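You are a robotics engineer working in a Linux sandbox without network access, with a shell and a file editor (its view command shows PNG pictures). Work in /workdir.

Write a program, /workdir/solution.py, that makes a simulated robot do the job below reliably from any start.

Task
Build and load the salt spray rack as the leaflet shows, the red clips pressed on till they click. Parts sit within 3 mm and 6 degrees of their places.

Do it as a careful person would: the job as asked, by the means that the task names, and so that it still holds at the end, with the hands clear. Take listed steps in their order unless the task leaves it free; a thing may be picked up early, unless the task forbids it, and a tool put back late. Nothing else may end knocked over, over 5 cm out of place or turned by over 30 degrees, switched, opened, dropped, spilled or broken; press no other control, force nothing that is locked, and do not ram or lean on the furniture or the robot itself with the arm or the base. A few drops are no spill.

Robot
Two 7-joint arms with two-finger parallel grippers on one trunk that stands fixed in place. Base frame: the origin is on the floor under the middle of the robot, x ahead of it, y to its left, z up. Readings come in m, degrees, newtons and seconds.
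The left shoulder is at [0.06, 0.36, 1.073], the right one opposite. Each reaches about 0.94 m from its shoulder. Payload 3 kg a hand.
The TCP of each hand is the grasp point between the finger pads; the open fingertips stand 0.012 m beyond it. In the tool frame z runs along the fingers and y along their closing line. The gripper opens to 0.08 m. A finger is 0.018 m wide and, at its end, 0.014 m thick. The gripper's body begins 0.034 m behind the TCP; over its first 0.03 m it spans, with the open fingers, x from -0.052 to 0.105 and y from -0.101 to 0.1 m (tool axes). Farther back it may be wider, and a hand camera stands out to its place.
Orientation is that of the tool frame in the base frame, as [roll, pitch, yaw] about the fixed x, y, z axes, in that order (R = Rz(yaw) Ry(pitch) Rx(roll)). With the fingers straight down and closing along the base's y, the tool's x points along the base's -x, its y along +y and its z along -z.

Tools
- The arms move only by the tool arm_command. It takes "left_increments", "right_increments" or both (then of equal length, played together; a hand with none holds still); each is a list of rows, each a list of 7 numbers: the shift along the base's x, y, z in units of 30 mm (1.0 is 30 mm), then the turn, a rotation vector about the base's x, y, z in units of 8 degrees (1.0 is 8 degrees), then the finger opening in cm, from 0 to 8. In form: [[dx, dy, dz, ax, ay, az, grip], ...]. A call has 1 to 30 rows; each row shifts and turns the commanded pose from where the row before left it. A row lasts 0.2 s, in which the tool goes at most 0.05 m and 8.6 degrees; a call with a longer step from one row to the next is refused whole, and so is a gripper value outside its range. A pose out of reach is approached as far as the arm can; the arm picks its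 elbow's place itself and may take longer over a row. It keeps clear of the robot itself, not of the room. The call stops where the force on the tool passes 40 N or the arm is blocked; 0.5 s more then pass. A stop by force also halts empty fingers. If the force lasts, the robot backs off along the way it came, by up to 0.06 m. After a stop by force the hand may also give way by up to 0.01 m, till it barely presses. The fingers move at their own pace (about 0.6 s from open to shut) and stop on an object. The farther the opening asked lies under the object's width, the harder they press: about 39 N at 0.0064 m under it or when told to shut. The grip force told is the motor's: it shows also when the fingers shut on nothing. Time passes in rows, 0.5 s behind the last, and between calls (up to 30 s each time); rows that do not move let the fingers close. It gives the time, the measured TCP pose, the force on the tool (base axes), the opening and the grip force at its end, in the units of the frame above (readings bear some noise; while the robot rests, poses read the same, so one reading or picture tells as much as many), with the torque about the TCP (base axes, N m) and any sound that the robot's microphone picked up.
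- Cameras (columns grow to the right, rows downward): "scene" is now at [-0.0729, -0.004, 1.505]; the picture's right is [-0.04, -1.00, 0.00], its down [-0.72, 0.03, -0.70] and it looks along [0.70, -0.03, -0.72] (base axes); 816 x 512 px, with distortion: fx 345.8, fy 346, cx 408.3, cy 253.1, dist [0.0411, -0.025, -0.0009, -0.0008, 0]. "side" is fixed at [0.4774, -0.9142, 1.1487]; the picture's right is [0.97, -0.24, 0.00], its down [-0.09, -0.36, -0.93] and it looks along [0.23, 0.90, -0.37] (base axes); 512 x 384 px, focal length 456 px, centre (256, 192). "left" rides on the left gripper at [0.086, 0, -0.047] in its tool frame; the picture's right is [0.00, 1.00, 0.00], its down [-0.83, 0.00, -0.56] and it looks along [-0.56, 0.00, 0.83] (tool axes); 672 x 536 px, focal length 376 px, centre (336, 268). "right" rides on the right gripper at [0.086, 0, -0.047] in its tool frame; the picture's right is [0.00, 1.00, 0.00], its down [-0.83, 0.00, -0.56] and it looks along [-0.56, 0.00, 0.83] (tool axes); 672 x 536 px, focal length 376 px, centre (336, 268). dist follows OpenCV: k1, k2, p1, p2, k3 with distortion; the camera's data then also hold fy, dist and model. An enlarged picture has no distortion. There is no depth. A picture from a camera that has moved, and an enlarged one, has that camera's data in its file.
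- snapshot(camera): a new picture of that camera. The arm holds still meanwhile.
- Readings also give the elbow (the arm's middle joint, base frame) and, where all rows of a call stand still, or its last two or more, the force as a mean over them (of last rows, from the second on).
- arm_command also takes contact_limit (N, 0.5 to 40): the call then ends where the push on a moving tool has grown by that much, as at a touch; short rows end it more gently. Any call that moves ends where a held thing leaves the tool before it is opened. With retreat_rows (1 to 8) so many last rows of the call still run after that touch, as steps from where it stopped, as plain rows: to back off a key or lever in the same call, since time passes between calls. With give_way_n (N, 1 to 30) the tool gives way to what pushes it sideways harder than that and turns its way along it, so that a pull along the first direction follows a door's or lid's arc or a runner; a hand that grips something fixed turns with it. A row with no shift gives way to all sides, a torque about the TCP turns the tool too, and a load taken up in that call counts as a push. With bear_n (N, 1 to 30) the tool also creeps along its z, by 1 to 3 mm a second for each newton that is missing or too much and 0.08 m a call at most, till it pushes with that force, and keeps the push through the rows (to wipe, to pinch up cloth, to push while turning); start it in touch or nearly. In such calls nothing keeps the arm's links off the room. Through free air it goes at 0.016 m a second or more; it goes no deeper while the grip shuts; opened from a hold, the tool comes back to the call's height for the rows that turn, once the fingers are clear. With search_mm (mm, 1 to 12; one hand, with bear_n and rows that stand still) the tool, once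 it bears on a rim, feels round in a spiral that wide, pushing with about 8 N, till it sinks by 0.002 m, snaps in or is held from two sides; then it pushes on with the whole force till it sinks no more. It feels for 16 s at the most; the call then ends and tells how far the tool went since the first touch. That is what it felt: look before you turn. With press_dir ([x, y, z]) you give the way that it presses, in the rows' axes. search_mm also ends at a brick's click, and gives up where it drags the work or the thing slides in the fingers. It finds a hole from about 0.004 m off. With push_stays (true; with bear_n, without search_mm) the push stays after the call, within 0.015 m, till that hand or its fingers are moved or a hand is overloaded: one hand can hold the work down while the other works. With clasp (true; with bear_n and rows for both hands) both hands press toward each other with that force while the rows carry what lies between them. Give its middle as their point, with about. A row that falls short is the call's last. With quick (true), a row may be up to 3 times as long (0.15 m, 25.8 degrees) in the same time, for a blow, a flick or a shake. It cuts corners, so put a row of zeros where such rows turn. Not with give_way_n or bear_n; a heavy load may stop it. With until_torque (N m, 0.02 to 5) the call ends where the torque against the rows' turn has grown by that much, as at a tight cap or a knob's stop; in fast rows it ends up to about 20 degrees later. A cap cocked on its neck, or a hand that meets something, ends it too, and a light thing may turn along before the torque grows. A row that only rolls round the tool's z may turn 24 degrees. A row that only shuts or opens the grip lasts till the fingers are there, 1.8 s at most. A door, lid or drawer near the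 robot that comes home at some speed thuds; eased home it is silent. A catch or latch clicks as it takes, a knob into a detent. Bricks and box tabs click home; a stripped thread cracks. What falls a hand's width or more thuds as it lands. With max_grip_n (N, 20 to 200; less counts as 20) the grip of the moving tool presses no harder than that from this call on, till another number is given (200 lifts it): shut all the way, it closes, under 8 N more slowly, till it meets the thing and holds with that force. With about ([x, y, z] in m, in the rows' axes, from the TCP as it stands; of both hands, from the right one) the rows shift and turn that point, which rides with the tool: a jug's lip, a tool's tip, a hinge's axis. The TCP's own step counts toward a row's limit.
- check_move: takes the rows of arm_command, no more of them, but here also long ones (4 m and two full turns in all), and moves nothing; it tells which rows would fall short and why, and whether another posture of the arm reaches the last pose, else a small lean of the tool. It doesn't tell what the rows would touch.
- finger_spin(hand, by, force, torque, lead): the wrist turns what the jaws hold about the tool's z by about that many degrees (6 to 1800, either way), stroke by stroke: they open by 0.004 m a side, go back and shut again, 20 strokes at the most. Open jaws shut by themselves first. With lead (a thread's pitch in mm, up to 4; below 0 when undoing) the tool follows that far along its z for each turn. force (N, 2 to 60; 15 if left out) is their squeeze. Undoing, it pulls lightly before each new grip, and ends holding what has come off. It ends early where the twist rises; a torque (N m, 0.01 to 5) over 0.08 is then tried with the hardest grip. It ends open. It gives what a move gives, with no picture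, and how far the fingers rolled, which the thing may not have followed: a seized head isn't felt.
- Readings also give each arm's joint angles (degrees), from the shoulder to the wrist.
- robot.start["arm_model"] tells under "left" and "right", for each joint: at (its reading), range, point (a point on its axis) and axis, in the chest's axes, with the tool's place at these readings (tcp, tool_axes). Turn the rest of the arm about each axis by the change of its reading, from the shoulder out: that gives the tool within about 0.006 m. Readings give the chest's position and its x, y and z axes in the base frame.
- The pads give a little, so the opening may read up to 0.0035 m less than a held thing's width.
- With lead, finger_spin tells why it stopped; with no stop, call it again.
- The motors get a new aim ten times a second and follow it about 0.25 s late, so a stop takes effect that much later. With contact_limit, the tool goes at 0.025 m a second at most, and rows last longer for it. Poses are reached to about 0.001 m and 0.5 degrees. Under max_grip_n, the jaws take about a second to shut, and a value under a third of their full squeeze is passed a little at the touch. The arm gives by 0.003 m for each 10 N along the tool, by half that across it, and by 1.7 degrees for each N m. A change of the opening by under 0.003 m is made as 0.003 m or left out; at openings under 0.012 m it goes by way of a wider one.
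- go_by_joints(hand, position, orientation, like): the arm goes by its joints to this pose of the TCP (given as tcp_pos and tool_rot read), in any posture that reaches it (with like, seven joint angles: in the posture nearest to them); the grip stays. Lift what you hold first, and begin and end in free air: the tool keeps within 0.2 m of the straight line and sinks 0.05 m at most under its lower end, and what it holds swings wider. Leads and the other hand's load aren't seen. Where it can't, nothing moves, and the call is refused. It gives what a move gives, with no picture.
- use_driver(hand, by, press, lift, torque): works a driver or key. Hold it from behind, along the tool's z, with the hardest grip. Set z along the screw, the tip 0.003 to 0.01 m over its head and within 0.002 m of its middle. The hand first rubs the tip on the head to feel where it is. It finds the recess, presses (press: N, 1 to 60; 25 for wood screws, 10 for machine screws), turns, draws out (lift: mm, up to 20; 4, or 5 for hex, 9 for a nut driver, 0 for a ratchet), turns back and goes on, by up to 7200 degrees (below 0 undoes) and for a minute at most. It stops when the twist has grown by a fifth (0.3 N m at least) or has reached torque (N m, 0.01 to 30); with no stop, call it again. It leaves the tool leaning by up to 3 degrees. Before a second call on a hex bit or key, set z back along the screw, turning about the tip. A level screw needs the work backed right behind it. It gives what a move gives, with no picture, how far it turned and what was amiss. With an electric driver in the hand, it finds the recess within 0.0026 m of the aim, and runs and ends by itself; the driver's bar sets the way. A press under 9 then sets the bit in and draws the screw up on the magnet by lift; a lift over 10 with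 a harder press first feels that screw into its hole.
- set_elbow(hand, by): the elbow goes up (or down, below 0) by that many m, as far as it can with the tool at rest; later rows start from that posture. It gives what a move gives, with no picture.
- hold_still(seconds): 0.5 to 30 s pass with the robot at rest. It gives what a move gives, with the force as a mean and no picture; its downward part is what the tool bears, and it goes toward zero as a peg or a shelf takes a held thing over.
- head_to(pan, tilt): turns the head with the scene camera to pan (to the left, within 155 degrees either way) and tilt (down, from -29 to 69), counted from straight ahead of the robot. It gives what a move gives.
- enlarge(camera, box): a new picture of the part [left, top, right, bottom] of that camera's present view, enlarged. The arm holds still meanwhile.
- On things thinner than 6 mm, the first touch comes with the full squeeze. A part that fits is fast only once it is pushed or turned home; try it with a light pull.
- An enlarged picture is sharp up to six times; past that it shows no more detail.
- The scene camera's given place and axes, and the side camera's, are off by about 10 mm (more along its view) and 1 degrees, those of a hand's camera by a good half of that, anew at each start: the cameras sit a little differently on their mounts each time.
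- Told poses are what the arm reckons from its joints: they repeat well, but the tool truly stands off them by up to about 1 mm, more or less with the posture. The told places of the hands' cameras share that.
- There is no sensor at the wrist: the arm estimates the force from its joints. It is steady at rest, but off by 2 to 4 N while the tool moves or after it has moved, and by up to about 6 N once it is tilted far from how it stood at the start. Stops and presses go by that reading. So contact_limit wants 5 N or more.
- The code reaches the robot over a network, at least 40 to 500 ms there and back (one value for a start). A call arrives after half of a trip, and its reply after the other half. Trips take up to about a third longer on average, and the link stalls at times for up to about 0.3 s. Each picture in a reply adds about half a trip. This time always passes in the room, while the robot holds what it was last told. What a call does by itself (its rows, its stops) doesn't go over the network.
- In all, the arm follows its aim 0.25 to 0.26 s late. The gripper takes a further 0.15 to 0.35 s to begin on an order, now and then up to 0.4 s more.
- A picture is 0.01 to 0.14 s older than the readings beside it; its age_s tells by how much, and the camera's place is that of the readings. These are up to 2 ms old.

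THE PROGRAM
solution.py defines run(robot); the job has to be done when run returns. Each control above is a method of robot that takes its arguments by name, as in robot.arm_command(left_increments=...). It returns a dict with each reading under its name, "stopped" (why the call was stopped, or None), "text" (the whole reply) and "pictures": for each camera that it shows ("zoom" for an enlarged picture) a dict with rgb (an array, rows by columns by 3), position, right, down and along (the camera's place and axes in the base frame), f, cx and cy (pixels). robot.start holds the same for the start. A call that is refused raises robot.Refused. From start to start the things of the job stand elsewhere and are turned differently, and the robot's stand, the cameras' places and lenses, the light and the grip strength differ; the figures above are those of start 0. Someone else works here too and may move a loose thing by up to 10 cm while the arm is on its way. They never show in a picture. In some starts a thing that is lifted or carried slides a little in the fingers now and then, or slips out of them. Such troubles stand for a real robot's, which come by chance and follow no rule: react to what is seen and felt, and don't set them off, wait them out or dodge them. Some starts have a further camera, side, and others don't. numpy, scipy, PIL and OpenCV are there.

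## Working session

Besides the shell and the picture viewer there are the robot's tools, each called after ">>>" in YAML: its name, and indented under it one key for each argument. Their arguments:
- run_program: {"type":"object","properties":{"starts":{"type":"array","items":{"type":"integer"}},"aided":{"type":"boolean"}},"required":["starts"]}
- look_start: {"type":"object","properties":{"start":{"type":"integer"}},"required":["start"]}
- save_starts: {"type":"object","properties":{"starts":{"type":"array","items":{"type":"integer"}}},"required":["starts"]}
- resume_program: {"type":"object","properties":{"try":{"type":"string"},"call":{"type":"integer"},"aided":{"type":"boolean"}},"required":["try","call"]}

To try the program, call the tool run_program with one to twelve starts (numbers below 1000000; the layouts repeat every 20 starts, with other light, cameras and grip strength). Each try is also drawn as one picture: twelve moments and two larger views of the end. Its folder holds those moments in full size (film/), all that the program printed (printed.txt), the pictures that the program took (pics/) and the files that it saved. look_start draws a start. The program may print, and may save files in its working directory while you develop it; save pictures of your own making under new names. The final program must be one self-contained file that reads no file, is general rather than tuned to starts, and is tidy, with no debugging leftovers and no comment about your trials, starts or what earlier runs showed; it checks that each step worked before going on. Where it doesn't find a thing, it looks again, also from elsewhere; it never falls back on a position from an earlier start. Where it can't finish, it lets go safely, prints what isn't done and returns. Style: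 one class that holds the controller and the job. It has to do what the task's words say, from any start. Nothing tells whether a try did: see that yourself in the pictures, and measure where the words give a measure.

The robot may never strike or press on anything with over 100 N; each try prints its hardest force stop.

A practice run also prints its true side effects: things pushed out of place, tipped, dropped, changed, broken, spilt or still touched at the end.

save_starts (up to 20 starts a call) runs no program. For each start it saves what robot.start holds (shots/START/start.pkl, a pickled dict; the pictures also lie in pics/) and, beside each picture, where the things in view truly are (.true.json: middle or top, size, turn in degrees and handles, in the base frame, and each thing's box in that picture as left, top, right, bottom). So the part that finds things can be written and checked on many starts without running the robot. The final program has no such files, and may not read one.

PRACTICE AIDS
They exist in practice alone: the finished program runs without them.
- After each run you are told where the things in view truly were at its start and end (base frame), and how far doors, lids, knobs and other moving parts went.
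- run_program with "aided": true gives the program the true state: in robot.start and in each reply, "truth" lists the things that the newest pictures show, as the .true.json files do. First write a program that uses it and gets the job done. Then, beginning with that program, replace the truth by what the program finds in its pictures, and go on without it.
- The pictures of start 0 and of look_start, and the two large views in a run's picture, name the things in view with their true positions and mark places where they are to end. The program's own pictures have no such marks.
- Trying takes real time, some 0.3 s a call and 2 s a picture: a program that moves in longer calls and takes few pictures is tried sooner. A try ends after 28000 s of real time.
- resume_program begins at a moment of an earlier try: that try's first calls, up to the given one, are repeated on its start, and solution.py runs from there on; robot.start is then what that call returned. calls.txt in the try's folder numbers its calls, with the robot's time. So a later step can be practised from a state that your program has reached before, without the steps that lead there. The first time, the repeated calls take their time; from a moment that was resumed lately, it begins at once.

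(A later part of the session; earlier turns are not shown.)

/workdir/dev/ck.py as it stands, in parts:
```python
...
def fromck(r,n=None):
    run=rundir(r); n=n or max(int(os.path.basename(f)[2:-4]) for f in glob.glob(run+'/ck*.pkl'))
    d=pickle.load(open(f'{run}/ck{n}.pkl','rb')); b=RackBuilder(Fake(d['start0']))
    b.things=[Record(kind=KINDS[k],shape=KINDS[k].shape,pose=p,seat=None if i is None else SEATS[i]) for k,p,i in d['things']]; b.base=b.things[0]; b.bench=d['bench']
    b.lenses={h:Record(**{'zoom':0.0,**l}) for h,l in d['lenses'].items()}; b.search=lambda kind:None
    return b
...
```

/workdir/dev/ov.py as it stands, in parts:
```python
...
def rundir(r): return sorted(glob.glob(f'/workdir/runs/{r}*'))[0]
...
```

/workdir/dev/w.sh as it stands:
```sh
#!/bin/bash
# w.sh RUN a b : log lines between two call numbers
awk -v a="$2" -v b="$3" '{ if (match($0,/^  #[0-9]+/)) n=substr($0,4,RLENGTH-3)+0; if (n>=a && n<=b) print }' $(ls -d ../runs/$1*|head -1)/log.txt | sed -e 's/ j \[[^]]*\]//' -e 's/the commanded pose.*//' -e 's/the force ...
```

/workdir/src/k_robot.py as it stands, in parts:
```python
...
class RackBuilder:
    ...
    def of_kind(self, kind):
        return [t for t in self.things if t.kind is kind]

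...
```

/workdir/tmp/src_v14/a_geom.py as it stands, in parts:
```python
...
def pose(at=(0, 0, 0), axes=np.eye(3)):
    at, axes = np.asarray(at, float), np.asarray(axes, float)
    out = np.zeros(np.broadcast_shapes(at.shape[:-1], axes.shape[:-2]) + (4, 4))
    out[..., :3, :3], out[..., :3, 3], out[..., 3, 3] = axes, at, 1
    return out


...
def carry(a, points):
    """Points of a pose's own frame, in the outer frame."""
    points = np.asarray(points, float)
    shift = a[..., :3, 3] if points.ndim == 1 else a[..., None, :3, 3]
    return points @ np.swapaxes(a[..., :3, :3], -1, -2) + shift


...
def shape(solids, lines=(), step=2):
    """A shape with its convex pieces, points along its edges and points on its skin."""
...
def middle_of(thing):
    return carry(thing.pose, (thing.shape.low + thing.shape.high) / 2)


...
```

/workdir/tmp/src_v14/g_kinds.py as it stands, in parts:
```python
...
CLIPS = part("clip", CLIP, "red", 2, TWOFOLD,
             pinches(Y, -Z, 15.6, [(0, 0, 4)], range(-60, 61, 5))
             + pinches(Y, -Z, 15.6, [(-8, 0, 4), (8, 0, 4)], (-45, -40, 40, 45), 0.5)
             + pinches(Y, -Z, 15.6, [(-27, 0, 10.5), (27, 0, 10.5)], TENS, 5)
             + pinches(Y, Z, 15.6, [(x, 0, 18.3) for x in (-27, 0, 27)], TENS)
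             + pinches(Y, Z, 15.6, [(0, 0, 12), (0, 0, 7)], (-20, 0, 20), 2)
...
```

```bash
cd /workdir/dev; grep -n "passed\|blocked\|stopped in" ../runs/042_start187/log.txt | grep -v "as much as" | sed -e 's/ j \[[^]]*\]//' | cut -c1-220; W=170 ./w.sh 042_start187 346 445 | grep -v -E "look|base base|CHECK"
```

```text
171:  #117 273s arm_c l n=22  pos [0.7453, 0.0768, 0.8465] F [-2.1, 0.6, 4.0] op 0.015 gf 28.8 | stopped in row 14 (left hand): the force on the tool passed its limit at 43 N (the readings are from after the  
172:  #118 274s arm_c l n=8  pos [0.7485, 0.0739, 0.8461] F [-2.7, 0.8, 5.8] op 0.015 gf 29.1 | stopped in row 6 (left hand): the force on the tool passed its limit at 41 N (the readings are from after the   
179:  #125 288s arm_c l n=22  pos [0.7877, 0.0808, 0.8614] F [-0.6, 2.1, 6.5] op 0.0 gf 0.1 | stopped in row 15 (left hand): the force on the tool passed its limit at 41 N (the readings are from after the  
180:  #126 290s arm_c l n=8  pos [0.7924, 0.0805, 0.8609] F [0.0, 2.5, 7.4] op 0.0 gf 0.1 | stopped in row 6 (left hand): the force on the tool passed its limit at 43 N (the readings are from after the   
293:  #200 473s arm_c l n=30  pos [0.6227, 0.1737, 0.8326] F [-1.4, -0.4, 1.6] op 0.0 gf 22.3 | stopped in row 7 (left hand): the held thing left the tool; the commanded pose is now the measured one  
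364:  #247 578s arm_c r n=21  pos [0.7321, -0.2709, 0.8925] F [0.1, 0.7, -1.0] op 0.0 gf 22.2 | stopped in row 5 (right hand): the held thing left the tool; the commanded pose is now the measured one  
652:  #425 941s arm_c r n=10  pos [0.7198, -0.3274, 0.79] F [-0.8, 0.7, -3.9] op 0.036 gf 0.0 | stopped in row 3 (right hand): the held thing left the tool; the commanded pose is now the measured one  
  #346 769s r n=21  pos [0.7337, -0.3281, 0.8546] F [0.3, 0.1, -1.6] op 0.0582 gf 0.1 |   
  #347 770s r n=3  pos [0.7339, -0.328, 0.8466] F [-0.1, -0.5, -0.8] op 0.0582 gf 0.1 |   
   confirm panel share 0.90 moved [-0.1  0.  -0.2] [-0.2 -0.1 -0.4]
  #349 773s r n=10 cl7 pos [0.7341, -0.3281, 0.8095] F [-0.1, 0.1, 0.9] op 0.0582 gf 0.0 |   
  #350 775s r n=1 {'max_grip_n': 20} pos [0.7341, -0.328, 0.8096] F [-0.1, 0.1, 0.9] op 0.05 gf 17.6 |   
  #351 777s r n=10  pos [0.7339, -0.3278, 0.8598] F [-0.8, -0.4, -2.9] op 0.0496 gf 16.2 |   
   held panel share 0.91 moved [-0.2  0.1 -9.9] [ 0.1 -0.9 -0. ]
PUT  seat cost 0.0 lean 3 give 0 lift 0.0 open 58 at [ 0.699 -0.055  0.824]
  #353 781s r n=13  pos [0.7081, -0.055, 0.8826] F [0.0, -0.6, -1.5] op 0.0496 gf 15.7 |   
  #354 783s r n=5  pos [0.7083, -0.0558, 0.851] F [-1.6, 0.8, -0.4] op 0.0496 gf 15.7 |   
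   held panel share 0.78 moved [ 1.7 -0.1 -1.5] [-0.2 -2.7 -0.3]
SETBACK #355 the panel slid in the fingers
  #356 785s r n=5  pos [0.7085, -0.0556, 0.8816] F [-0.8, 0.8, -3.4] op 0.0496 gf 16.3 |   
PUT  seat cost 6.7 lean 5 give 0 lift 0.0 open 58 at [ 0.698 -0.055  0.825]
  #357 787s r n=5  pos [0.7075, -0.0549, 0.8794] F [-0.4, 1.2, -2.0] op 0.0496 gf 16.2 |   
  #358 788s r n=5  pos [0.7079, -0.0551, 0.8519] F [-0.7, 0.5, -0.9] op 0.0496 gf 16.2 |   
   held panel share 0.81 moved [ 0.1 -0.  -0.2] [-0.1 -0.2 -0.1]
  #360 790s r n=6  pos [0.7053, -0.0547, 0.8435] F [-1.2, 0.7, -0.6] op 0.0496 gf 16.1 |   
  #361 792s r n=9 cl10 pos [0.704, -0.0547, 0.8416] F [0.2, 0.4, -0.8] op 0.0496 gf 15.9 | stopped in row 5: contact; 
   inserted short 17.6 miss [ -6.4  -0.3 -16.4] [-0.1  0.3  0.1]
  #362 794s r n=9 cl10 pos [0.7044, -0.0547, 0.8413] F [-0.3, 0.0, -0.4] op 0.0496 gf 16.1 | stopped in row 5: contact; 
   inserted short 17.5 miss [ -6.9  -0.  -16.1] [-0.2  0.   0.2]
  #363 811s r n=2 {'bear_n': 9, 'search_mm': 6, 'press_dir': [-0.36839320469771814, -0.0005126456854977624, -0.9296699327863337]} pos [0.6985, -0.0568, 0.8401] F [3.0, -3
   inserted short 14.2 miss [ -0.9   1.8 -14.9] [ 0.3 -0.1  0. ]
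  #364 813s r n=7  pos [0.7074, -0.0569, 0.8611] F [0.1, -0.6, -2.7] op 0.0496 gf 16.3 |   
SETBACK #364 the panel did not go in
  #365 814s r n=5  pos [0.707, -0.057, 0.8913] F [0.6, -0.1, -1.7] op 0.0496 gf 16.3 |   
PUT  seat cost 13.6 lean 5 give 0 lift 0.0 open 58 at [ 0.698 -0.055  0.825]
  #366 817s r n=5  pos [0.7084, -0.0546, 0.8797] F [-0.9, 0.2, -1.0] op 0.0496 gf 16.1 |   
  #367 818s r n=5  pos [0.7081, -0.0548, 0.8511] F [-0.5, 0.3, 0.4] op 0.0496 gf 15.8 |   
   held panel share 0.82 moved [ 4.2  0.1 -1.7] [  0.6 -11.5   0.6]
SETBACK #368 the panel slid in the fingers
  #369 821s r n=5  pos [0.7082, -0.0554, 0.881] F [-1.1, 0.8, -2.6] op 0.0496 gf 16.6 |   
PUT None
  #370 825s r n=14  pos [0.7341, -0.3278, 0.8814] F [-1.6, 1.5, -2.2] op 0.0496 gf 15.7 |   
  #371 826s r n=6  pos [0.7346, -0.3278, 0.8393] F [-0.9, -0.7, -0.9] op 0.0496 gf 16.3 |   
  #372 829s r n=13 cl6 pos [0.7349, -0.3279, 0.8176] F [-1.0, 1.0, 0.6] op 0.0496 gf 15.9 | stopped in row 11: contact; 
  #373 830s r n=1  pos [0.7342, -0.3278, 0.8175] F [-0.4, 0.6, 0.7] op 0.0576 gf 0.1 |   
  #374 832s r n=4  pos [0.7345, -0.3278, 0.8472] F [-1.8, -0.3, -0.8] op 0.0576 gf 0.0 |   
SETBACK #374 the panel could go nowhere in that grip
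  #375 834s r n=5  pos [0.7341, -0.3282, 0.8771] F [-1.6, -0.7, -0.3] op 0.0576 gf 0.1 |   
TAKE right panel cost 9.8 lean 25 give 0 lift 0.0 open 58 at [ 0.738 -0.328  0.807]
  #376 840s r n=30  pos [0.7371, -0.3282, 0.8527] F [0.4, -0.6, -1.6] op 0.0576 gf 0.2 |   
  #377 841s r n=2  pos [0.7373, -0.328, 0.8504] F [0.0, 0.0, -1.4] op 0.0576 gf 0.1 |   
  #378 842s r n=3  pos [0.7364, -0.3275, 0.8438] F [0.5, -0.7, -0.2] op 0.0576 gf 0.1 |   
   confirm panel share 0.18 moved [-2.3  0.1 -0. ] [ 0.  -0.4 -0.2]
SETBACK #379 the panel is not where it was
  #380 844s r n=5  pos [0.7363, -0.3272, 0.8743] F [0.3, 1.0, -1.0] op 0.0576 gf 0.0 |   
  #381 848s r n=17  pos [0.7289, -0.2592, 0.9331] F [-1.3, 0.0, -1.2] op 0.0796 gf 0.0 |   
  #383 852s r n=15  pos [0.6711, -0.3391, 0.9326] F [-0.4, 0.2, -1.3] op 0.0796 gf 0.1 |   
  #385 857s r n=19  pos [0.7887, -0.3819, 0.9321] F [-0.3, 0.4, -0.5] op 0.0796 gf 0.0 |   
   recheck specimen board share 0.83 moved [-0.1 -0.4 -0. ] [ 0. -0. -0.]
TAKE right panel cost 15.7 lean 5 give 0 lift 0.1 open 58 at [ 0.739 -0.328  0.777]
  #387 864s r n=20  pos [0.7383, -0.3279, 0.8228] F [-1.0, 0.3, -1.9] op 0.0586 gf 0.0 |   
  #388 865s r n=4  pos [0.7385, -0.3278, 0.807] F [0.0, 0.8, -2.0] op 0.0586 gf 0.0 |   
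   confirm panel share 0.92 moved [ 0.2 -0.  -0.4] [0.3 1.2 0.1]
  #390 868s r n=8 cl7 pos [0.7399, -0.3282, 0.78] F [-1.0, -0.5, -1.2] op 0.0586 gf 0.0 | stopped in row 8: contact; 
SETBACK #390 the fingers met something beside the panel
  #391 869s r n=5  pos [0.7395, -0.3278, 0.8101] F [-0.5, -1.0, -2.0] op 0.0586 gf 0.0 |   
  #392 873s r n=13  pos [0.7051, -0.2505, 0.9298] F [-1.0, 0.0, -1.7] op 0.0796 gf 0.2 |   
  #394 876s r n=14  pos [0.6119, -0.3308, 0.9328] F [-0.3, 0.5, -1.5] op 0.0796 gf 0.0 |   
  #396 881s r n=19  pos [0.7213, -0.3879, 0.9329] F [-0.7, -0.6, -1.6] op 0.0796 gf 0.0 |   
   recheck specimen board share 0.84 moved [0.2 0.3 0. ] [ 0.  0. -0.]
TAKE right panel cost 24.9 lean 16 give 0 lift 2.0 open 58 at [ 0.741 -0.327  0.778]
  #398 888s r n=21  pos [0.7403, -0.3276, 0.8246] F [-0.4, 0.7, -0.7] op 0.0594 gf 0.1 |   
  #399 889s r n=4  pos [0.7399, -0.327, 0.8079] F [1.4, -0.3, -0.5] op 0.0594 gf 0.0 |   
   confirm panel share 0.92 moved [-0.1 -0.2 -0.4] [ 0.1 -0.1  0.1]
  #401 892s r n=8 cl7 pos [0.7407, -0.3274, 0.7804] F [-0.4, -0.5, 0.6] op 0.0594 gf 0.1 | stopped in row 8: contact; 
SETBACK #401 the fingers met something beside the panel
  #402 894s r n=5  pos [0.7401, -0.3276, 0.81] F [-0.8, -1.0, -2.0] op 0.0594 gf 0.1 |   
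  #403 897s r n=12  pos [0.7065, -0.2516, 0.9306] F [-0.1, -0.5, -1.5] op 0.08 gf 0.0 |   
  #405 900s r n=14  pos [0.6127, -0.327, 0.9327] F [-0.3, -0.5, -1.7] op 0.08 gf 0.0 |   
  #407 905s r n=19  pos [0.7203, -0.3884, 0.9323] F [-0.5, 0.6, 0.2] op 0.08 gf 0.1 |   
   recheck specimen board share 0.85 moved [ 0.1 -0.2 -0.1] [ 0. -0.  0.]
TAKE right panel cost 32.9 lean 6 give 0 lift 0.3 open 58 at [ 0.74  -0.327  0.776]
  #409 911s r n=19  pos [0.7388, -0.3272, 0.8235] F [-0.2, -1.2, -0.5] op 0.0576 gf 0.2 |   
  #410 913s r n=4  pos [0.7389, -0.3271, 0.8063] F [-0.2, -0.3, 0.9] op 0.0576 gf 0.0 |   
   confirm panel share 0.92 moved [-0.   0.  -0.1] [0.2 0.2 0.2]
  #412 915s r n=8 cl7 pos [0.7405, -0.3276, 0.7801] F [-1.4, 0.4, 0.1] op 0.0576 gf 0.0 | stopped in row 8: contact; 
SETBACK #412 the fingers met something beside the panel
  #413 917s r n=5  pos [0.7401, -0.3281, 0.8097] F [-0.3, 0.6, -1.8] op 0.0576 gf 0.2 |   
  #414 921s r n=14  pos [0.7777, -0.2529, 0.9298] F [0.4, 0.1, -1.5] op 0.0796 gf 0.0 |   
  #416 924s r n=14  pos [0.6774, -0.3216, 0.9334] F [-0.3, 1.0, -1.0] op 0.0796 gf 0.1 |   
  #418 929s r n=19  pos [0.7795, -0.3916, 0.9339] F [-1.9, 1.3, -1.1] op 0.0796 gf 0.1 |   
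   recheck specimen board share 0.84 moved [-0.2  0.   0. ] [ 0. -0. -0.]
TAKE right panel cost 35.8 lean 4 give 0 lift 0.0 open 58 at [ 0.721 -0.327  0.78 ]
  #420 934s r n=12  pos [0.7202, -0.3277, 0.8222] F [0.0, 0.6, -0.2] op 0.0586 gf 0.1 |   
  #421 936s r n=3  pos [0.7202, -0.3269, 0.8108] F [-0.8, 0.5, -0.2] op 0.0586 gf 0.0 |   
   confirm panel share 0.92 moved [-0.8  0.  -0.1] [ 0.2 -0.3  0.1]
  #423 938s r n=8 cl7 pos [0.7202, -0.3279, 0.7802] F [-0.7, 0.6, -1.2] op 0.0586 gf 0.0 |   
  #424 940s r n=1 {'max_grip_n': 20} pos [0.7202, -0.3277, 0.7801] F [-0.7, 0.5, -1.3] op 0.0492 gf 17.3 |   
  #425 941s r n=10  pos [0.7198, -0.3274, 0.79] F [-0.8, 0.7, -3.9] op 0.036 gf 0.0 | stopped in row 3: the held thing left the tool; 
SETBACK #425 the panel did not come up
  #426 943s r n=5  pos [0.72, -0.3272, 0.8202] F [-0.9, 0.7, -2.4] op 0.0 gf 22.6 |   
  #427 945s r n=9  pos [0.7874, -0.3492, 0.9324] F [-1.5, 0.1, -0.7] op 0.0796 gf 0.0 |   
  #429 950s r n=19  pos [0.6667, -0.3751, 0.9348] F [1.4, -0.5, -1.2] op 0.0796 gf 0.1 |   
  #431 955s r n=19  pos [0.7038, -0.2575, 0.9329] F [-1.2, -0.2, -1.1] op 0.0796 gf 0.1 |   
   recheck specimen board share 0.78 moved [0.1 0.  0. ] [-0.  0.  0.]
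TAKE right panel cost 41.2 lean 27 give 0 lift 4.3 open 58 at [ 0.739 -0.323  0.78 ]
  #433 961s r n=17  pos [0.7385, -0.3244, 0.8271] F [-1.4, 0.4, -0.9] op 0.0588 gf 0.1 |   
  #434 962s r n=4  pos [0.7385, -0.323, 0.81] F [0.2, -0.3, -0.4] op 0.0588 gf 0.0 |   
   confirm panel share 0.92 moved [-0.2 -0.2 -0.6] [-0.  -0.3  0.1]
  #436 965s r n=8 cl7 pos [0.7389, -0.3233, 0.7812] F [0.4, 0.3, 3.6] op 0.0588 gf 0.0 |   
  #437 967s r n=1 {'max_grip_n': 20} pos [0.7389, -0.3226, 0.7808] F [1.0, 1.6, 3.3] op 0.0496 gf 17.0 |   
  #438 969s r n=10  pos [0.7382, -0.3238, 0.8286] F [-0.6, -0.1, -3.3] op 0.0496 gf 17.5 |   
   held panel share 0.91 moved [-3.4 -0.2 -0.7] [-0.3  1.4  0.2]
PUT  seat cost 6.1 lean 20 give 0 lift 0.0 open 58 at [ 0.69  -0.055  0.824]
  #440 973s r n=13  pos [0.6991, -0.0547, 0.8775] F [-0.1, -1.2, -1.3] op 0.0496 gf 16.7 |   
  #441 975s r n=5  pos [0.7001, -0.0559, 0.8496] F [-0.4, -0.4, -0.4] op 0.0496 gf 16.9 |   
   held panel share 0.91 moved [0.1 0.1 0.1] [-0.  -0.1 -0.3]
  #443 977s r n=6  pos [0.697, -0.055, 0.843] F [-0.9, -0.1, -1.1] op 0.0496 gf 17.0 |   
  #444 979s r n=10 cl10 pos [0.6892, -0.0547, 0.8243] F [1.8, -0.5, 1.3] op 0.0496 gf 17.7 |   
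   inserted short 0.8 miss [-0.  -0.3 -0.8] [ 0.1  0.4 -0. ]
  #445 981s r n=1  pos [0.6891, -0.0547, 0.823] F [0.2, -0.5, -0.6] op 0.0576 gf 0.0 |   
```

```bash
cd /workdir/dev; OMP_NUM_THREADS=1 python ov.py 042_start187 352 355 359 368 389 439;  W=170 ./w.sh 042_start187 108 160 | grep -v -E "look|base base|CHECK"; grep -n "def after_slide" -A42 ../src/f_search.py
```

```text
  #108 252s l n=1 {'max_grip_n': 200} pos [0.6841, 0.4001, 0.7586] F [-1.6, 0.4, 1.8] op 0.0152 gf 29.2 |   
  #109 255s l n=10  pos [0.6838, 0.4004, 0.8084] F [-1.6, 1.1, -1.4] op 0.0152 gf 29.2 |   
   held clip share 0.87 moved [-0.2  0.7  1.4] [ 5.5  2.  -1.2]
PUT  seat cost 0.0 lean 6 give 0 lift 0.0 open 24 at [0.741 0.083 0.847]
  #111 262s l n=27  pos [0.7417, 0.0825, 0.876] F [0.5, 1.6, 0.1] op 0.015 gf 28.8 |   
  #112 263s l n=3  pos [0.7406, 0.0838, 0.8678] F [0.8, 1.0, 1.3] op 0.015 gf 29.0 |   
   held clip share 0.85 moved [-0.1 -0.1 -0.6] [-0.1  0.8  0.2]
   host cheek share 0.37 moved [-0.2  0.2 -0. ] [-0.1 -0.1  0.1]
  #114 264s l n=5  pos [0.741, 0.0837, 0.8597] F [-1.1, 0.4, 1.2] op 0.015 gf 28.8 |   
  #115 266s l n=7 cl10 pos [0.7411, 0.0832, 0.8478] F [-0.4, 0.8, 3.4] op 0.015 gf 29.0 |   
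   inserted short 1.2 miss [-0.4  0.3 -1.2] [0.1 0.2 0. ]
  #116 269s l n=22 cl30 pos [0.7424, 0.08, 0.8469] F [-1.3, 0.5, 3.1] op 0.015 gf 28.9 | stopped in row 11: contact; 
  #117 273s l n=22  pos [0.7453, 0.0768, 0.8465] F [-2.1, 0.6, 4.0] op 0.015 gf 28.8 | stopped in row 14: the force on the tool passed its limit at 43 N (the readings are
  #118 274s l n=8  pos [0.7485, 0.0739, 0.8461] F [-2.7, 0.8, 5.8] op 0.015 gf 29.1 | stopped in row 6: the force on the tool passed its limit at 41 N (the readings are f
  #119 275s l n=2  pos [0.7485, 0.0738, 0.8461] F [-2.0, 0.8, 3.3] op 0.015 gf 29.0 |   
  #120 276s l n=1  pos [0.748, 0.0739, 0.847] F [-1.1, 0.1, -0.7] op 0.024 gf 0.0 |   
  #121 278s l n=4  pos [0.748, 0.0745, 0.8768] F [-0.8, 0.5, -1.2] op 0.024 gf 0.0 |   
  #122 279s l n=1  pos [0.748, 0.0745, 0.8768] F [-0.7, 0.5, -1.4] op 0.0 gf 22.2 |   
  #123 281s l n=9  pos [0.777, 0.0848, 0.8611] F [-3.7, -0.2, 10.5] op 0.0 gf 22.8 |   
  #124 285s l n=22 cl30 pos [0.7837, 0.0832, 0.8612] F [-0.7, 0.6, 6.6] op 0.0 gf 22.9 | stopped in row 14: contact; 
  #125 288s l n=22  pos [0.7877, 0.0808, 0.8614] F [-0.6, 2.1, 6.5] op 0.0 gf 0.1 | stopped in row 15: the force on the tool passed its limit at 41 N (the readings are fr
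  #126 290s l n=8  pos [0.7924, 0.0805, 0.8609] F [0.0, 2.5, 7.4] op 0.0 gf 0.1 | stopped in row 6: the force on the tool passed its limit at 43 N (the readings are from 
  #127 292s l n=7  pos [0.7477, 0.074, 0.8939] F [0.7, -0.2, 0.3] op 0.0 gf 0.0 |   
   sits clip share 0.44 moved [0.9 0.9 4.3] [ 2.9  2.4 -2. ]
  #129 295s l n=8  pos [0.7886, 0.083, 1.0017] F [-0.7, 0.2, 2.0] op 0.08 gf 0.1 |   
  #131 300s l n=20  pos [0.7453, 0.1408, 0.9913] F [-0.4, -0.4, 1.4] op 0.08 gf 0.2 |   
  #133 303s l n=15  pos [0.7143, 0.0619, 0.9918] F [-0.5, 1.2, 1.4] op 0.08 gf 0.0 |   
   sits clip share 0.35 moved [-0.4  1.2 -0.6] [-4.  -1.3 -3.8]
  #135 306s l n=9  pos [0.7445, 0.0173, 0.9407] F [-0.8, 1.7, 3.2] op 0.08 gf 0.0 |   
  #136 308s l n=3  pos [0.7446, 0.0184, 0.9334] F [-0.8, 0.6, 2.4] op 0.08 gf 0.2 |   
  #138 311s l n=11  pos [0.6972, 0.0732, 0.9331] F [-0.1, -0.5, 2.0] op 0.08 gf 0.0 |   
  #140 316s l n=19  pos [0.7925, 0.1533, 0.9325] F [-0.3, 0.0, 2.2] op 0.08 gf 0.0 |   
   recheck specimen board share 0.82 moved [ 0. -0. -0.] [ 0.  -0.   0.1]
   recheck frame board share 0.77 moved [-0.2 -0.   0.2] [-0.  -0.  -0.1]
TAKE left clip cost 10.2 lean 10 give 0 lift 0.0 open 24 at [0.806 0.069 0.844]
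  #142 321s l n=14  pos [0.8068, 0.0678, 0.8785] F [0.1, 0.8, 2.2] op 0.0232 gf 0.0 |   
  #143 322s l n=3  pos [0.8068, 0.0681, 0.8743] F [0.1, -0.6, 1.8] op 0.0232 gf 0.1 |   
   confirm clip share 0.85 moved [-0.9 -0.1  0.2] [ 0.   0.  -0.2]
  #145 325s l n=8 cl7 pos [0.8057, 0.0686, 0.8434] F [0.4, 0.0, 2.9] op 0.0232 gf 0.0 |   
  #146 326s l n=1 {'max_grip_n': 200} pos [0.8057, 0.0687, 0.8435] F [0.2, 0.3, 3.1] op 0.0152 gf 28.3 |   
  #147 328s l n=10  pos [0.8055, 0.0687, 0.8934] F [-0.6, -0.6, 0.6] op 0.0152 gf 29.3 |   
   held clip share 0.68 moved [-0.1 -0.9  0.1] [-0.6  0.   1.3]
PUT  seat cost 0.6 lean 10 give 0 lift 0.3 open 24 at [0.742 0.085 0.844]
  #149 336s l n=28  pos [0.7428, 0.0845, 0.8734] F [-0.1, 0.1, 1.0] op 0.0152 gf 29.0 |   
  #150 337s l n=3  pos [0.743, 0.0846, 0.865] F [-1.6, 0.8, 3.0] op 0.0152 gf 29.4 |   
   held clip share 0.85 moved [ 2.3  0.6 -9.9] [0.2 8.9 0.8]
SETBACK #151 the clip slid in the fingers
  #152 339s l n=5  pos [0.7424, 0.0845, 0.8944] F [-0.4, -0.2, -1.0] op 0.0152 gf 29.0 |   
PUT  seat cost 0.2 lean 1 give 0 lift 0.0 open 24 at [0.801 0.085 0.849]
  #153 346s l n=28  pos [0.803, 0.0843, 0.8795] F [-1.3, -0.4, -0.6] op 0.0152 gf 28.8 |   
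  #154 347s l n=3  pos [0.8004, 0.0852, 0.8693] F [-1.1, -0.6, 1.7] op 0.0152 gf 28.9 |   
   held clip share 0.81 moved [ 3.6  1.3 16.7] [179.5  -2.2 -12.6]
SETBACK #155 the clip slid in the fingers
  #156 349s l n=5  pos [0.8001, 0.0853, 0.8991] F [-1.5, 0.2, -1.4] op 0.0152 gf 28.9 |   
PUT  park cost 27.5 lean 9 give 0 lift 0.0 open 24 at [0.68  0.432 0.757]
  #157 360s l n=30  pos [0.7402, 0.3562, 0.8276] F [-0.8, -0.4, 0.7] op 0.0152 gf 29.3 |   
  #158 362s l n=9  pos [0.6802, 0.4325, 0.8243] F [1.0, -0.3, 0.5] op 0.0152 gf 29.1 |   
  #159 364s l n=6  pos [0.6806, 0.4322, 0.7769] F [-1.3, -0.2, 1.8] op 0.0152 gf 29.3 |   
   held clip share 0.79 moved [-0.2  0.1  0.9] [2.1 0.9 0.3]
150:def after_slide(view, kind, pads, before, best, others):
151-    """The pose of a part that may have slid between some pads, if that fits clearly better than
152-    the best one so far. A slide along the line of sight hardly shows, so it takes more to be
153-    believed, above all where no vivid colour tells the part's edges from the fingers'."""
154-    clear, doubt = (only(view, kind.colour), 10) if kind.colour in VIVID else (view, 35)
155-    slips = [pose(a * d * MM) for a in (X, Z) for d in (-6, 6, -13, 13)] + list(turn(Y, [0, -10, 10, -25, 25]))
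156-    starts = [pads @ slip @ inverse(pads) @ before for slip in slips] + [before @ other for other in kind.lookalikes]
157-    slid = np.array([fit([clear], kind.shape, start, 5 * MM, others, errors((2, 0.3, 2), (1, 6, 1)), pads)[0]
158-                     for start in starts])
159-    shares = np.array([[support([v], kind.shape, where, others) for v in (view, clear)] for where in (best, *slid)])
160-    shifts = carry(slid @ inverse(before), pads[:3, 3]) - pads[:3, 3]
161-    unseen = np.abs(shifts @ unit(pads[:3, 3] - view.camera[:3, 3]))
162-    credits = shares[1:].mean(1) - doubt * np.maximum(unseen - 2 * MM, 0)
163-    return slid[credits.argmax()] if credits.max() > max(shares[0].mean() + 0.1, 0.62) else best
164-
165-
166-def settled(kind, where, heights):
167-    """A part's pose, put exactly flat on the ground under it if it nearly lies so."""
168-    flat = levelled(kind, where)
169-    points = carry(flat, kind.shape.edges.at)
170-    flat[2, 3] -= headroom(heights, points[points[:, 2] < points[:, 2].min() + 0.5 * MM])
171-    return flat if distance(kind.shape, flat, where) < 2.5 * MM else where
```

View /workdir/tmp/a.png

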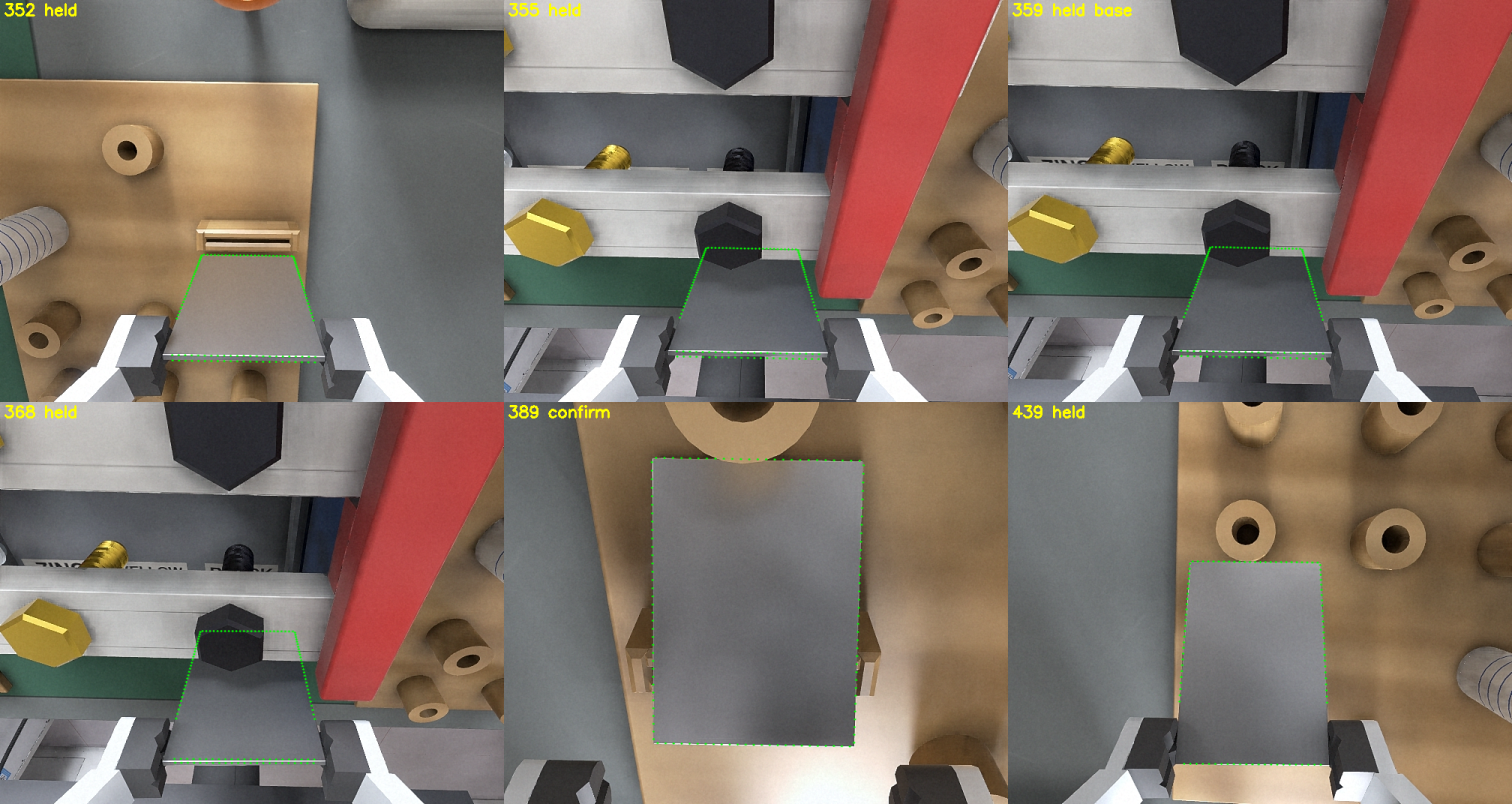

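```bash
cd /workdir/dev; OMP_NUM_THREADS=1 python ov.py 042_start187 110 113 128 148 151 155;  W=170 ./w.sh 042_start187 159 185 | grep -E "^[A-Z]|share" | grep -v -E "base base|CHECK"; W=170 ./w.sh 042_start187 100 108 | grep -E "^[A-Z]|share"
```

```text
   held clip share 0.79 moved [-0.2  0.1  0.9] [2.1 0.9 0.3]
TAKE left clip cost 17.8 lean 40 give 0 lift 0.0 open 24 at [0.681 0.489 0.758]
   confirm clip share 0.93 moved [ 0.1 -1.4 -0.2] [-0.3  0.1 -0.9]
   held clip share 0.90 moved [ 0.2 -0.1 -0.5] [ 0.5 -0.4  0.3]
PUT  park cost 16.2 lean 49 give 0 lift 0.0 open 24 at [0.696 0.426 0.813]
   held clip share 0.82 moved [ 0.1 -0.3 -0. ] [-0.2 -0.1 -0.1]
TAKE left clip cost 4.4 lean 50 give 0 lift 0.0 open 24 at [0.696 0.411 0.786]
   confirm clip share 0.87 moved [0.1 1.1 0. ] [-0.1 -0.1  0. ]
   held clip share 0.84 moved [-0.  0.  0.] [0.  0.2 0. ]
PUT  seat cost 1.7 lean 40 give 0 lift 0.0 open 24 at [ 0.767 -0.085  0.839]
   base base share 0.90 moved [0.1 0.2 0.3] [ 0.  0. -0.]
   sits bar share 0.93 moved [ 0.2 -0.   0. ] [ 0.   0.2 -0.1]
CHECKPOINT 103
TAKE left clip cost 12.6 lean 5 give -4 lift 3.6 open 28 at [0.683 0.4   0.758]
   confirm clip share 0.89 moved [-0.1  0.1 -0.2] [0.5 0.1 0.7]
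```

View /workdir/tmp/a.png

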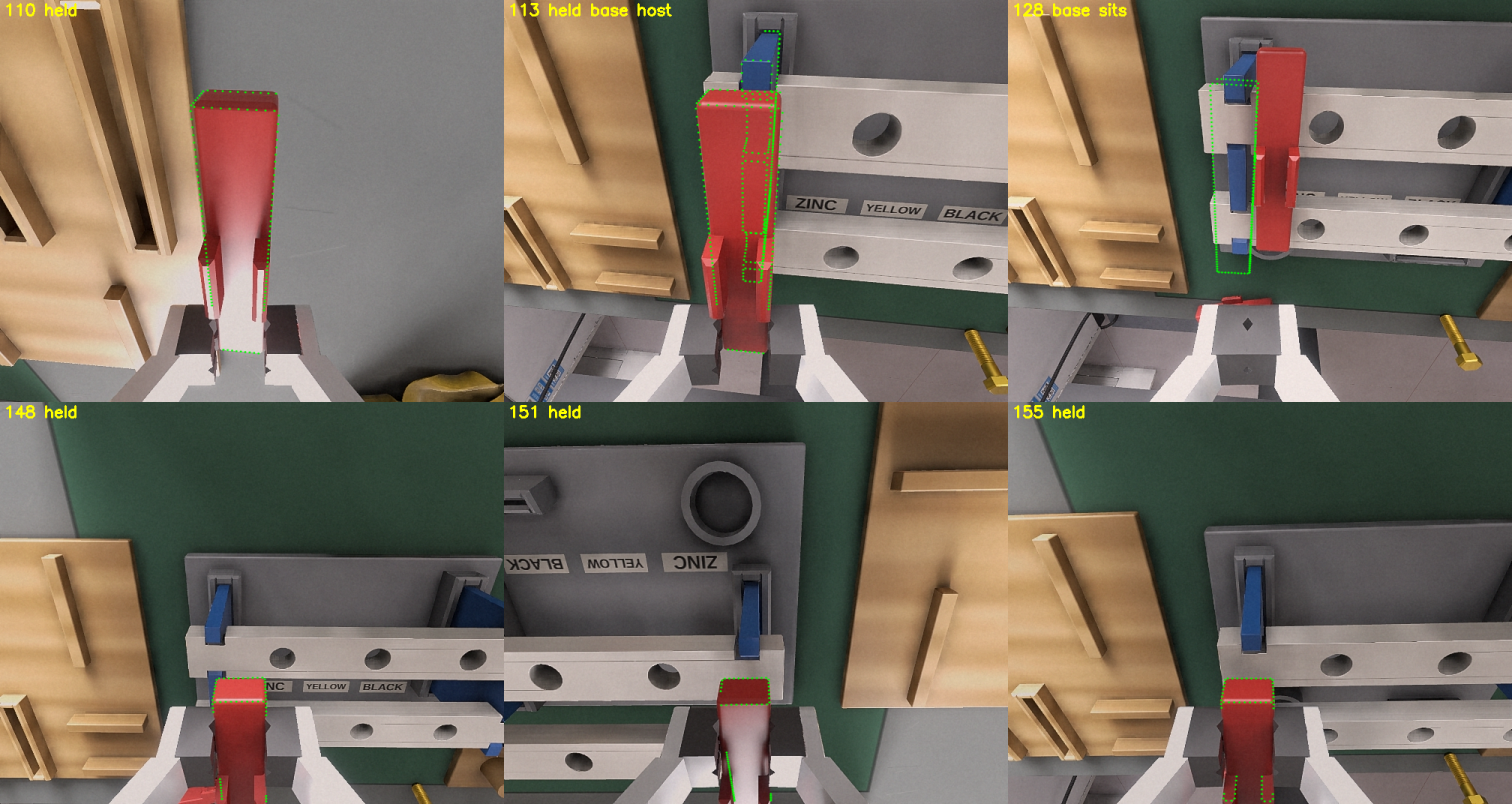

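```bash
cd /workdir/dev; cat > t63.py <<'E'
from ck import *
r='042_start187'; run=rundir(r)
print(sorted(int(os.path.basename(f)[2:-4]) for f in glob.glob(run+'/ck*.pkl'))[:12])
for n in sorted(int(os.path.basename(f)[2:-4]) for f in glob.glob(run+'/ck*.pkl'))[:6]:
    b=fromck(r,n)
    print(n,[(np.round(middle_of(t),3).tolist(),np.round(t.pose[2,:3],2).tolist(),round(carry(t.pose,t.shape.corners)[:,2].min()-b.bench,4)) for t in b.of_kind(CLIPS)])
E
OMP_NUM_THREADS=1 python t63.py; grep -c . ../runs/042_start187/log.txt; grep -n "look" ../runs/042_start187/log.txt | head -20 | cut -c1-40 | tr '\n' ' '; sed -n 1,149p ../src/f_search.py; OMP_NUM_THREADS=1 python ov.py 042_start187 106
```

```text
[40, 58, 73, 88, 103, 134, 163, 176, 192, 201, 220, 236]
40 [([0.562, 0.108, 0.747], [0.0, 1.0, -0.0], np.float64(0.0)), ([0.656, 0.399, 0.742], [-0.0, 0.02, 1.0], np.float64(-0.0079))]
58 [([0.562, 0.108, 0.747], [0.0, 1.0, -0.0], np.float64(0.0)), ([0.656, 0.399, 0.742], [-0.0, 0.02, 1.0], np.float64(-0.0079))]
73 [([0.562, 0.108, 0.747], [0.0, 1.0, -0.0], np.float64(0.0)), ([0.656, 0.399, 0.742], [-0.0, 0.02, 1.0], np.float64(-0.0079))]
88 [([0.562, 0.108, 0.747], [0.0, 1.0, -0.0], np.float64(0.0)), ([0.656, 0.399, 0.742], [-0.0, 0.02, 1.0], np.float64(-0.0079))]
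103 [([0.562, 0.108, 0.747], [0.0, 1.0, -0.0], np.float64(0.0)), ([0.656, 0.399, 0.742], [-0.0, 0.02, 1.0], np.float64(-0.0079))]
134 [([0.562, 0.108, 0.747], [0.0, 1.0, -0.0], np.float64(0.0))]
759
6:  #7 look l off [-0.1  0.2  0.4] [-0.  8:  #9 look l off [-0.2 -0.3  0.1] [-0.  10:  #11 look l off [-0.6 -0.   0.4] [-0 12:  #13 look l off [-0.1  0.2  0.2] [ 0 14:  #15 look l off [-0.2  0.2  0.2] [-0 16:  #17 look l off [-0.3  0.1  0. ] [ 0 18:  #19 look l off [-0.4 -0.   0.3] [-0 20:  #21 look l off [-0.1  0.2  0. ] [-0 25:  #26 look r off [ 0.7  0.1 -0.2] [-0 27:  #28 look r off [ 0.8 -0.1  0.1] [ 0 29:  #30 look r off [ 0.7  0.4 -0.1] [ 0 31:  #32 look r off [ 0.5 -0.2  0.1] [-0 33:  #34 look r off [ 0.8  0.3 -0.3] [-0 35:  #36 look r off [0.5 0.6 0. ] [-0. - 37:  #38 look r off [0.7 0.3 0.1] [-0.   39:  #40 look r off [ 0.7 -0.3 -0.1] [-0 48:  #45 look l off [-0.5  0.4  0.1] [-0 53:  #49 look l off [-0.1  0.1  0.1] [-0 59:  #53 look l off [-0.2  0.2  0.2] [-0 67:  #58 look l off [-0.2  0.3  0.2] [ 0 

# ---------------------------------------------------------------------------------------------
# Searching pictures for a thing whose pose is not known
# ---------------------------------------------------------------------------------------------

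# Hue and its leeway in degrees, then the ranges of strength and of lightness against the grey base.
COLOURS = dict(red=(-8, 25, (0.3, 9), (-9, 9)), orange=(-48, 17, (0.6, 9), (-9, 9)),
               yellow=(-80, 13, (0.45, 9), (-9, 9)), wood=(-56, 22, (0.2, 0.6), (-9, 9)),
               blue=(128, 40, (0.15, 9), (-9, 9)), green=(-148, 35, (0.18, 9), (-9, 9)),
               grey=(0, 999, (-1, 0.17), (-0.6, 9)), white=(0, 999, (-1, 0.19), (0.2, 9)),
               black=(0, 999, (-1, 0.33), (-9, -0.5)), cream=(-45, 35, (0.02, 0.22), (-0.5, 9)),
               mirror=(-56, 130, (-1, 0.6), (-1.1, 9)), steel=(0, 999, (-1, 0.24), (-0.55, 9)))
VIVID = ("red", "orange", "blue")
LEVEL = np.array([1, 1, 0, 0, 0, 1])


def tint(view, colour):
    """How well each pixel of a view shows a colour, from 0 to 1."""
    grey = view.lens.grey.astype(np.float32)
    r, g, b = np.log((view.rgb.astype(np.float32) + 12) / (grey + 12)).transpose(2, 0, 1)
    hue, leeway, strength, lightness = COLOURS[colour]
    off = np.abs((np.arctan2(b - g, r - g) / DEG - hue + 180) % 360 - 180)
    s, light = np.hypot(r - g, b - g), np.maximum(np.maximum(r, g), b)
    margins = (leeway - off) / 8, (s - strength[0]) / 0.08, (strength[1] - s) / 0.08, \
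        (light - lightness[0]) / 0.2, (lightness[1] - light) / 0.2
    return np.clip(np.min(margins, 0) + 0.5, 0, 1).astype(np.float32)


def cover(view, things, grow):
    """The pixels in which a view shows some things, grown by a few."""
    mask = np.zeros(view.rgb.shape[:2], np.uint8)
    for thing in things:
        for piece in thing.shape.pieces:
            pixels = project(view, carry(thing.pose, piece.faces.reshape(-1, 3)))[0]
            cv2.fillConvexPoly(mask, cv2.convexHull(np.rint(pixels).astype(np.int32)), 1)
    return cv2.dilate(mask, np.ones((2 * grow + 1,) * 2, np.uint8))


def without(view, things):
    """A view with the edges of some known things wiped out."""
    mask = np.zeros(view.rgb.shape[:2], np.uint8)
    for thing in things:
        seen = seen_edges(view, thing.shape, thing.pose, [t for t in things if t is not thing])
        half = seen.normal[:, ::-1] * (1, -1) * (thing.shape.step / 2 * seen.scale)[:, None]
        dashes = np.stack([seen.pixels - half, seen.pixels + half], 1)
        cv2.polylines(mask, np.rint(dashes).astype(np.int32), False, 1, 4)
    return Record(**{**vars(view), "slant": view.slant * (1 - mask)[..., None]})


def only(view, colour):
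    """A view with just the edges that touch a colour."""
    near = cv2.dilate(tint(view, colour), np.ones((7, 7), np.uint8))
    return Record(**{**vars(view), "slant": view.slant * np.minimum(2 * near, 1)[..., None]})


def clues(view, colour, known, blur):
    """What a view shows beside some known things: a colour, the run of its edges, their nearness.
    Bright steel is as grey as the bench, so it counts only near edges."""
    lines = view.slant / (norm(view.slant)[..., None] + (2.5 * view.faint) ** 2)
    near = cv2.dilate(norm(lines), np.ones((8 * blur + 3,) * 2, np.uint8))
    shade = tint(view, colour) * (near if colour == "steel" else 1)
    layers = np.dstack([shade, 1.6 * blur * cv2.GaussianBlur(lines, (0, 0), 1.5 * blur), near])
    free = 1 - (cover(view, view.fingers, 10) | cover(view, known, 1)).astype(np.float32)
    return Record(view=view, layers=layers * free[..., None], free=free)


def likeness(evidence, form, poses):
    """How well each of many poses of a shape agrees with the views in its colour and in its edges."""
    edges = form.edges
    some = np.random.default_rng(0).permutation(len(edges.at))[:260]
    at, along, n1, n2, sharp = (a[some] for a in (edges.at, edges.along, edges.n1, edges.n2, edges.sharp))
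    points, ahead, skin = carry(poses, at), carry(poses, at + 0.1 * MM * along), carry(poses, form.skin[:40])
    sums = np.zeros((4, len(poses)))
    for clue in evidence:
        pixels = project(clue.view, skin)[0]
        sums[:2] += pick(clue.layers, pixels)[..., 0].sum(1), pick(clue.free, pixels).sum(1)
        eye = carry(inverse(poses), clue.view.camera[:3, 3])
        c1, c2 = eye @ n1.T - (at * n1).sum(1), eye @ n2.T - (at * n2).sum(1)
        shown = np.nonzero((c1 * c2 < 0) | sharp & (np.minimum(c1, c2) > 0))
        pixels = project(clue.view, points[shown])[0]
        dx, dy = unit(project(clue.view, ahead[shown])[0] - pixels).T
        weight, seen = np.where(c1[shown] * c2[shown] < 0, 1, 0.4), pick(clue.layers, pixels)
        agree = np.minimum(seen[:, 1] * (dy * dy - dx * dx) - seen[:, 2] * 2 * dx * dy, 1.2)
        sums[2:] += [np.bincount(shown[0], weight * a, len(poses)) for a in (agree, pick(clue.free, pixels))]
    return sums[0] / (sums[1] + 20), sums[2] / (sums[3] + 20)


def heat_map(evidence, grid):
    """How well the views agree on the colour, with edges near, at the points of a grid."""
    votes, voters = 0, 0
    for clue in evidence:
        pixels = project(clue.view, grid)[0]
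        votes += pick(clue.layers[..., 0] * clue.layers[..., 3], pixels)
        voters += pick(clue.free, pixels)
    return ndimage.gaussian_filter((votes / (voters + 0.7)) ** 4, 0.7)


def best_guess(evidence, kind, spot, bench):
    """The likeliest pose of a kind of thing that takes in a spot, bred from random ones."""
    form, count = kind.shape, 1200
    free = LEVEL if kind.fixture else np.ones(6)
    size, middle = norm(form.high - form.low), (form.high + form.low) / 2
    flips = pose(middle) @ (turn(Z, [90, 180, 270]) if kind.fixture else turn(np.eye(3), 180)) @ pose(-middle)
    lean = RANDOM.normal(0, 20, count) * (RANDOM.random(count) < 0.3) * free[3]
    poses = turn(Z, RANDOM.uniform(0, 360, count)) @ turn(X, lean) @ turn(Z, RANDOM.uniform(0, 360, count)) \
        @ kind.rests[RANDOM.integers(len(kind.rests), size=count)]
    inside = form.skin[RANDOM.integers(len(form.skin), size=count)]
    poses = pose(spot + RANDOM.normal(0, 3 * MM, (count, 3))) @ poses @ pose(-inside)
    height = lowest(form, poses) - bench
    poses[:, 2, 3] += np.clip(height, 0, 0.1 * free[2]) * (RANDOM.random(count) < 0.7) - height
    for spread in (0.12, 0.08, 0.06, 0.04, 0.03, 0.02, 0.01):
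        best = poses[np.argsort(-np.add(*likeness(evidence, form, poses)))[:20]]
        steps = RANDOM.normal(0, spread, (200, 6)) * free * np.r_[0.3 * (form.high - form.low) + 0.3 * size, 2, 2, 2]
        steps *= RANDOM.random((200, 6)) < 0.45
        moves = pose(middle + steps[:, :3], Rotation.from_rotvec(steps[:, 3:]).as_matrix()) @ pose(-middle)
        poses = np.concatenate([best, np.repeat(best, 10, 0) @ moves, *(best[:6, None] @ flips)])
        poses[:, 2, 3] += np.maximum(0, bench - lowest(form, poses))
    return poses[np.add(*likeness(evidence, form, poses)).argmax()]


def standing_guesses(evidence, form, grid):
    """The likeliest of the places of a grid for a round thing that stands upright."""
    heat = sum(heat_map(evidence, grid + share * form.high[2] * Z) for share in (0.5, 0.95))
    spots = grid.reshape(-1, 3)[np.argsort(-heat.ravel())[:1500]]
    scores = np.add(*likeness(evidence, form, pose(spots)))
    for _ in range(4):
        best = spots[scores.argmax()]
        scores[norm(spots - best) < 0.015] = -1
        yield pose(best)


def levelled(kind, where):
    """A part's pose, tipped into the nearest of the ways it can lie, on the same ground."""
    ups = (kind.rests[:, None] @ kind.twins)[..., 2, :3].reshape(-1, 3) @ where[:3, :3].T
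    up, middle = ups[ups[:, 2].argmax()], carry(where, (kind.shape.low + kind.shape.high) / 2)
    tipped = pose(middle) @ turn(unit(np.cross(up, Z)), np.arccos(min(up[2], 1)) / DEG) @ pose(-middle) @ where
    return pose(Z * (lowest(kind.shape, where) - lowest(kind.shape, tipped))) @ tipped


def polish(views, kind, guess, others):
    """Fits a part from a guess, and from the poses that it is easily mistaken for. Returns the
    best pose and its support."""
    first = fit(views, kind.shape, guess, 3 * MM, others)
    starts = [levelled(kind, first[0]), *(first[0] @ other for other in kind.lookalikes)]
    fits = [first] + [fit(views, kind.shape, s, 3 * MM, others) for s in starts if norm(between(s, first[0])) > 0.004]
    return max(fits, key=lambda f: f[1] + 0.02 * f[0][2, 2])
```

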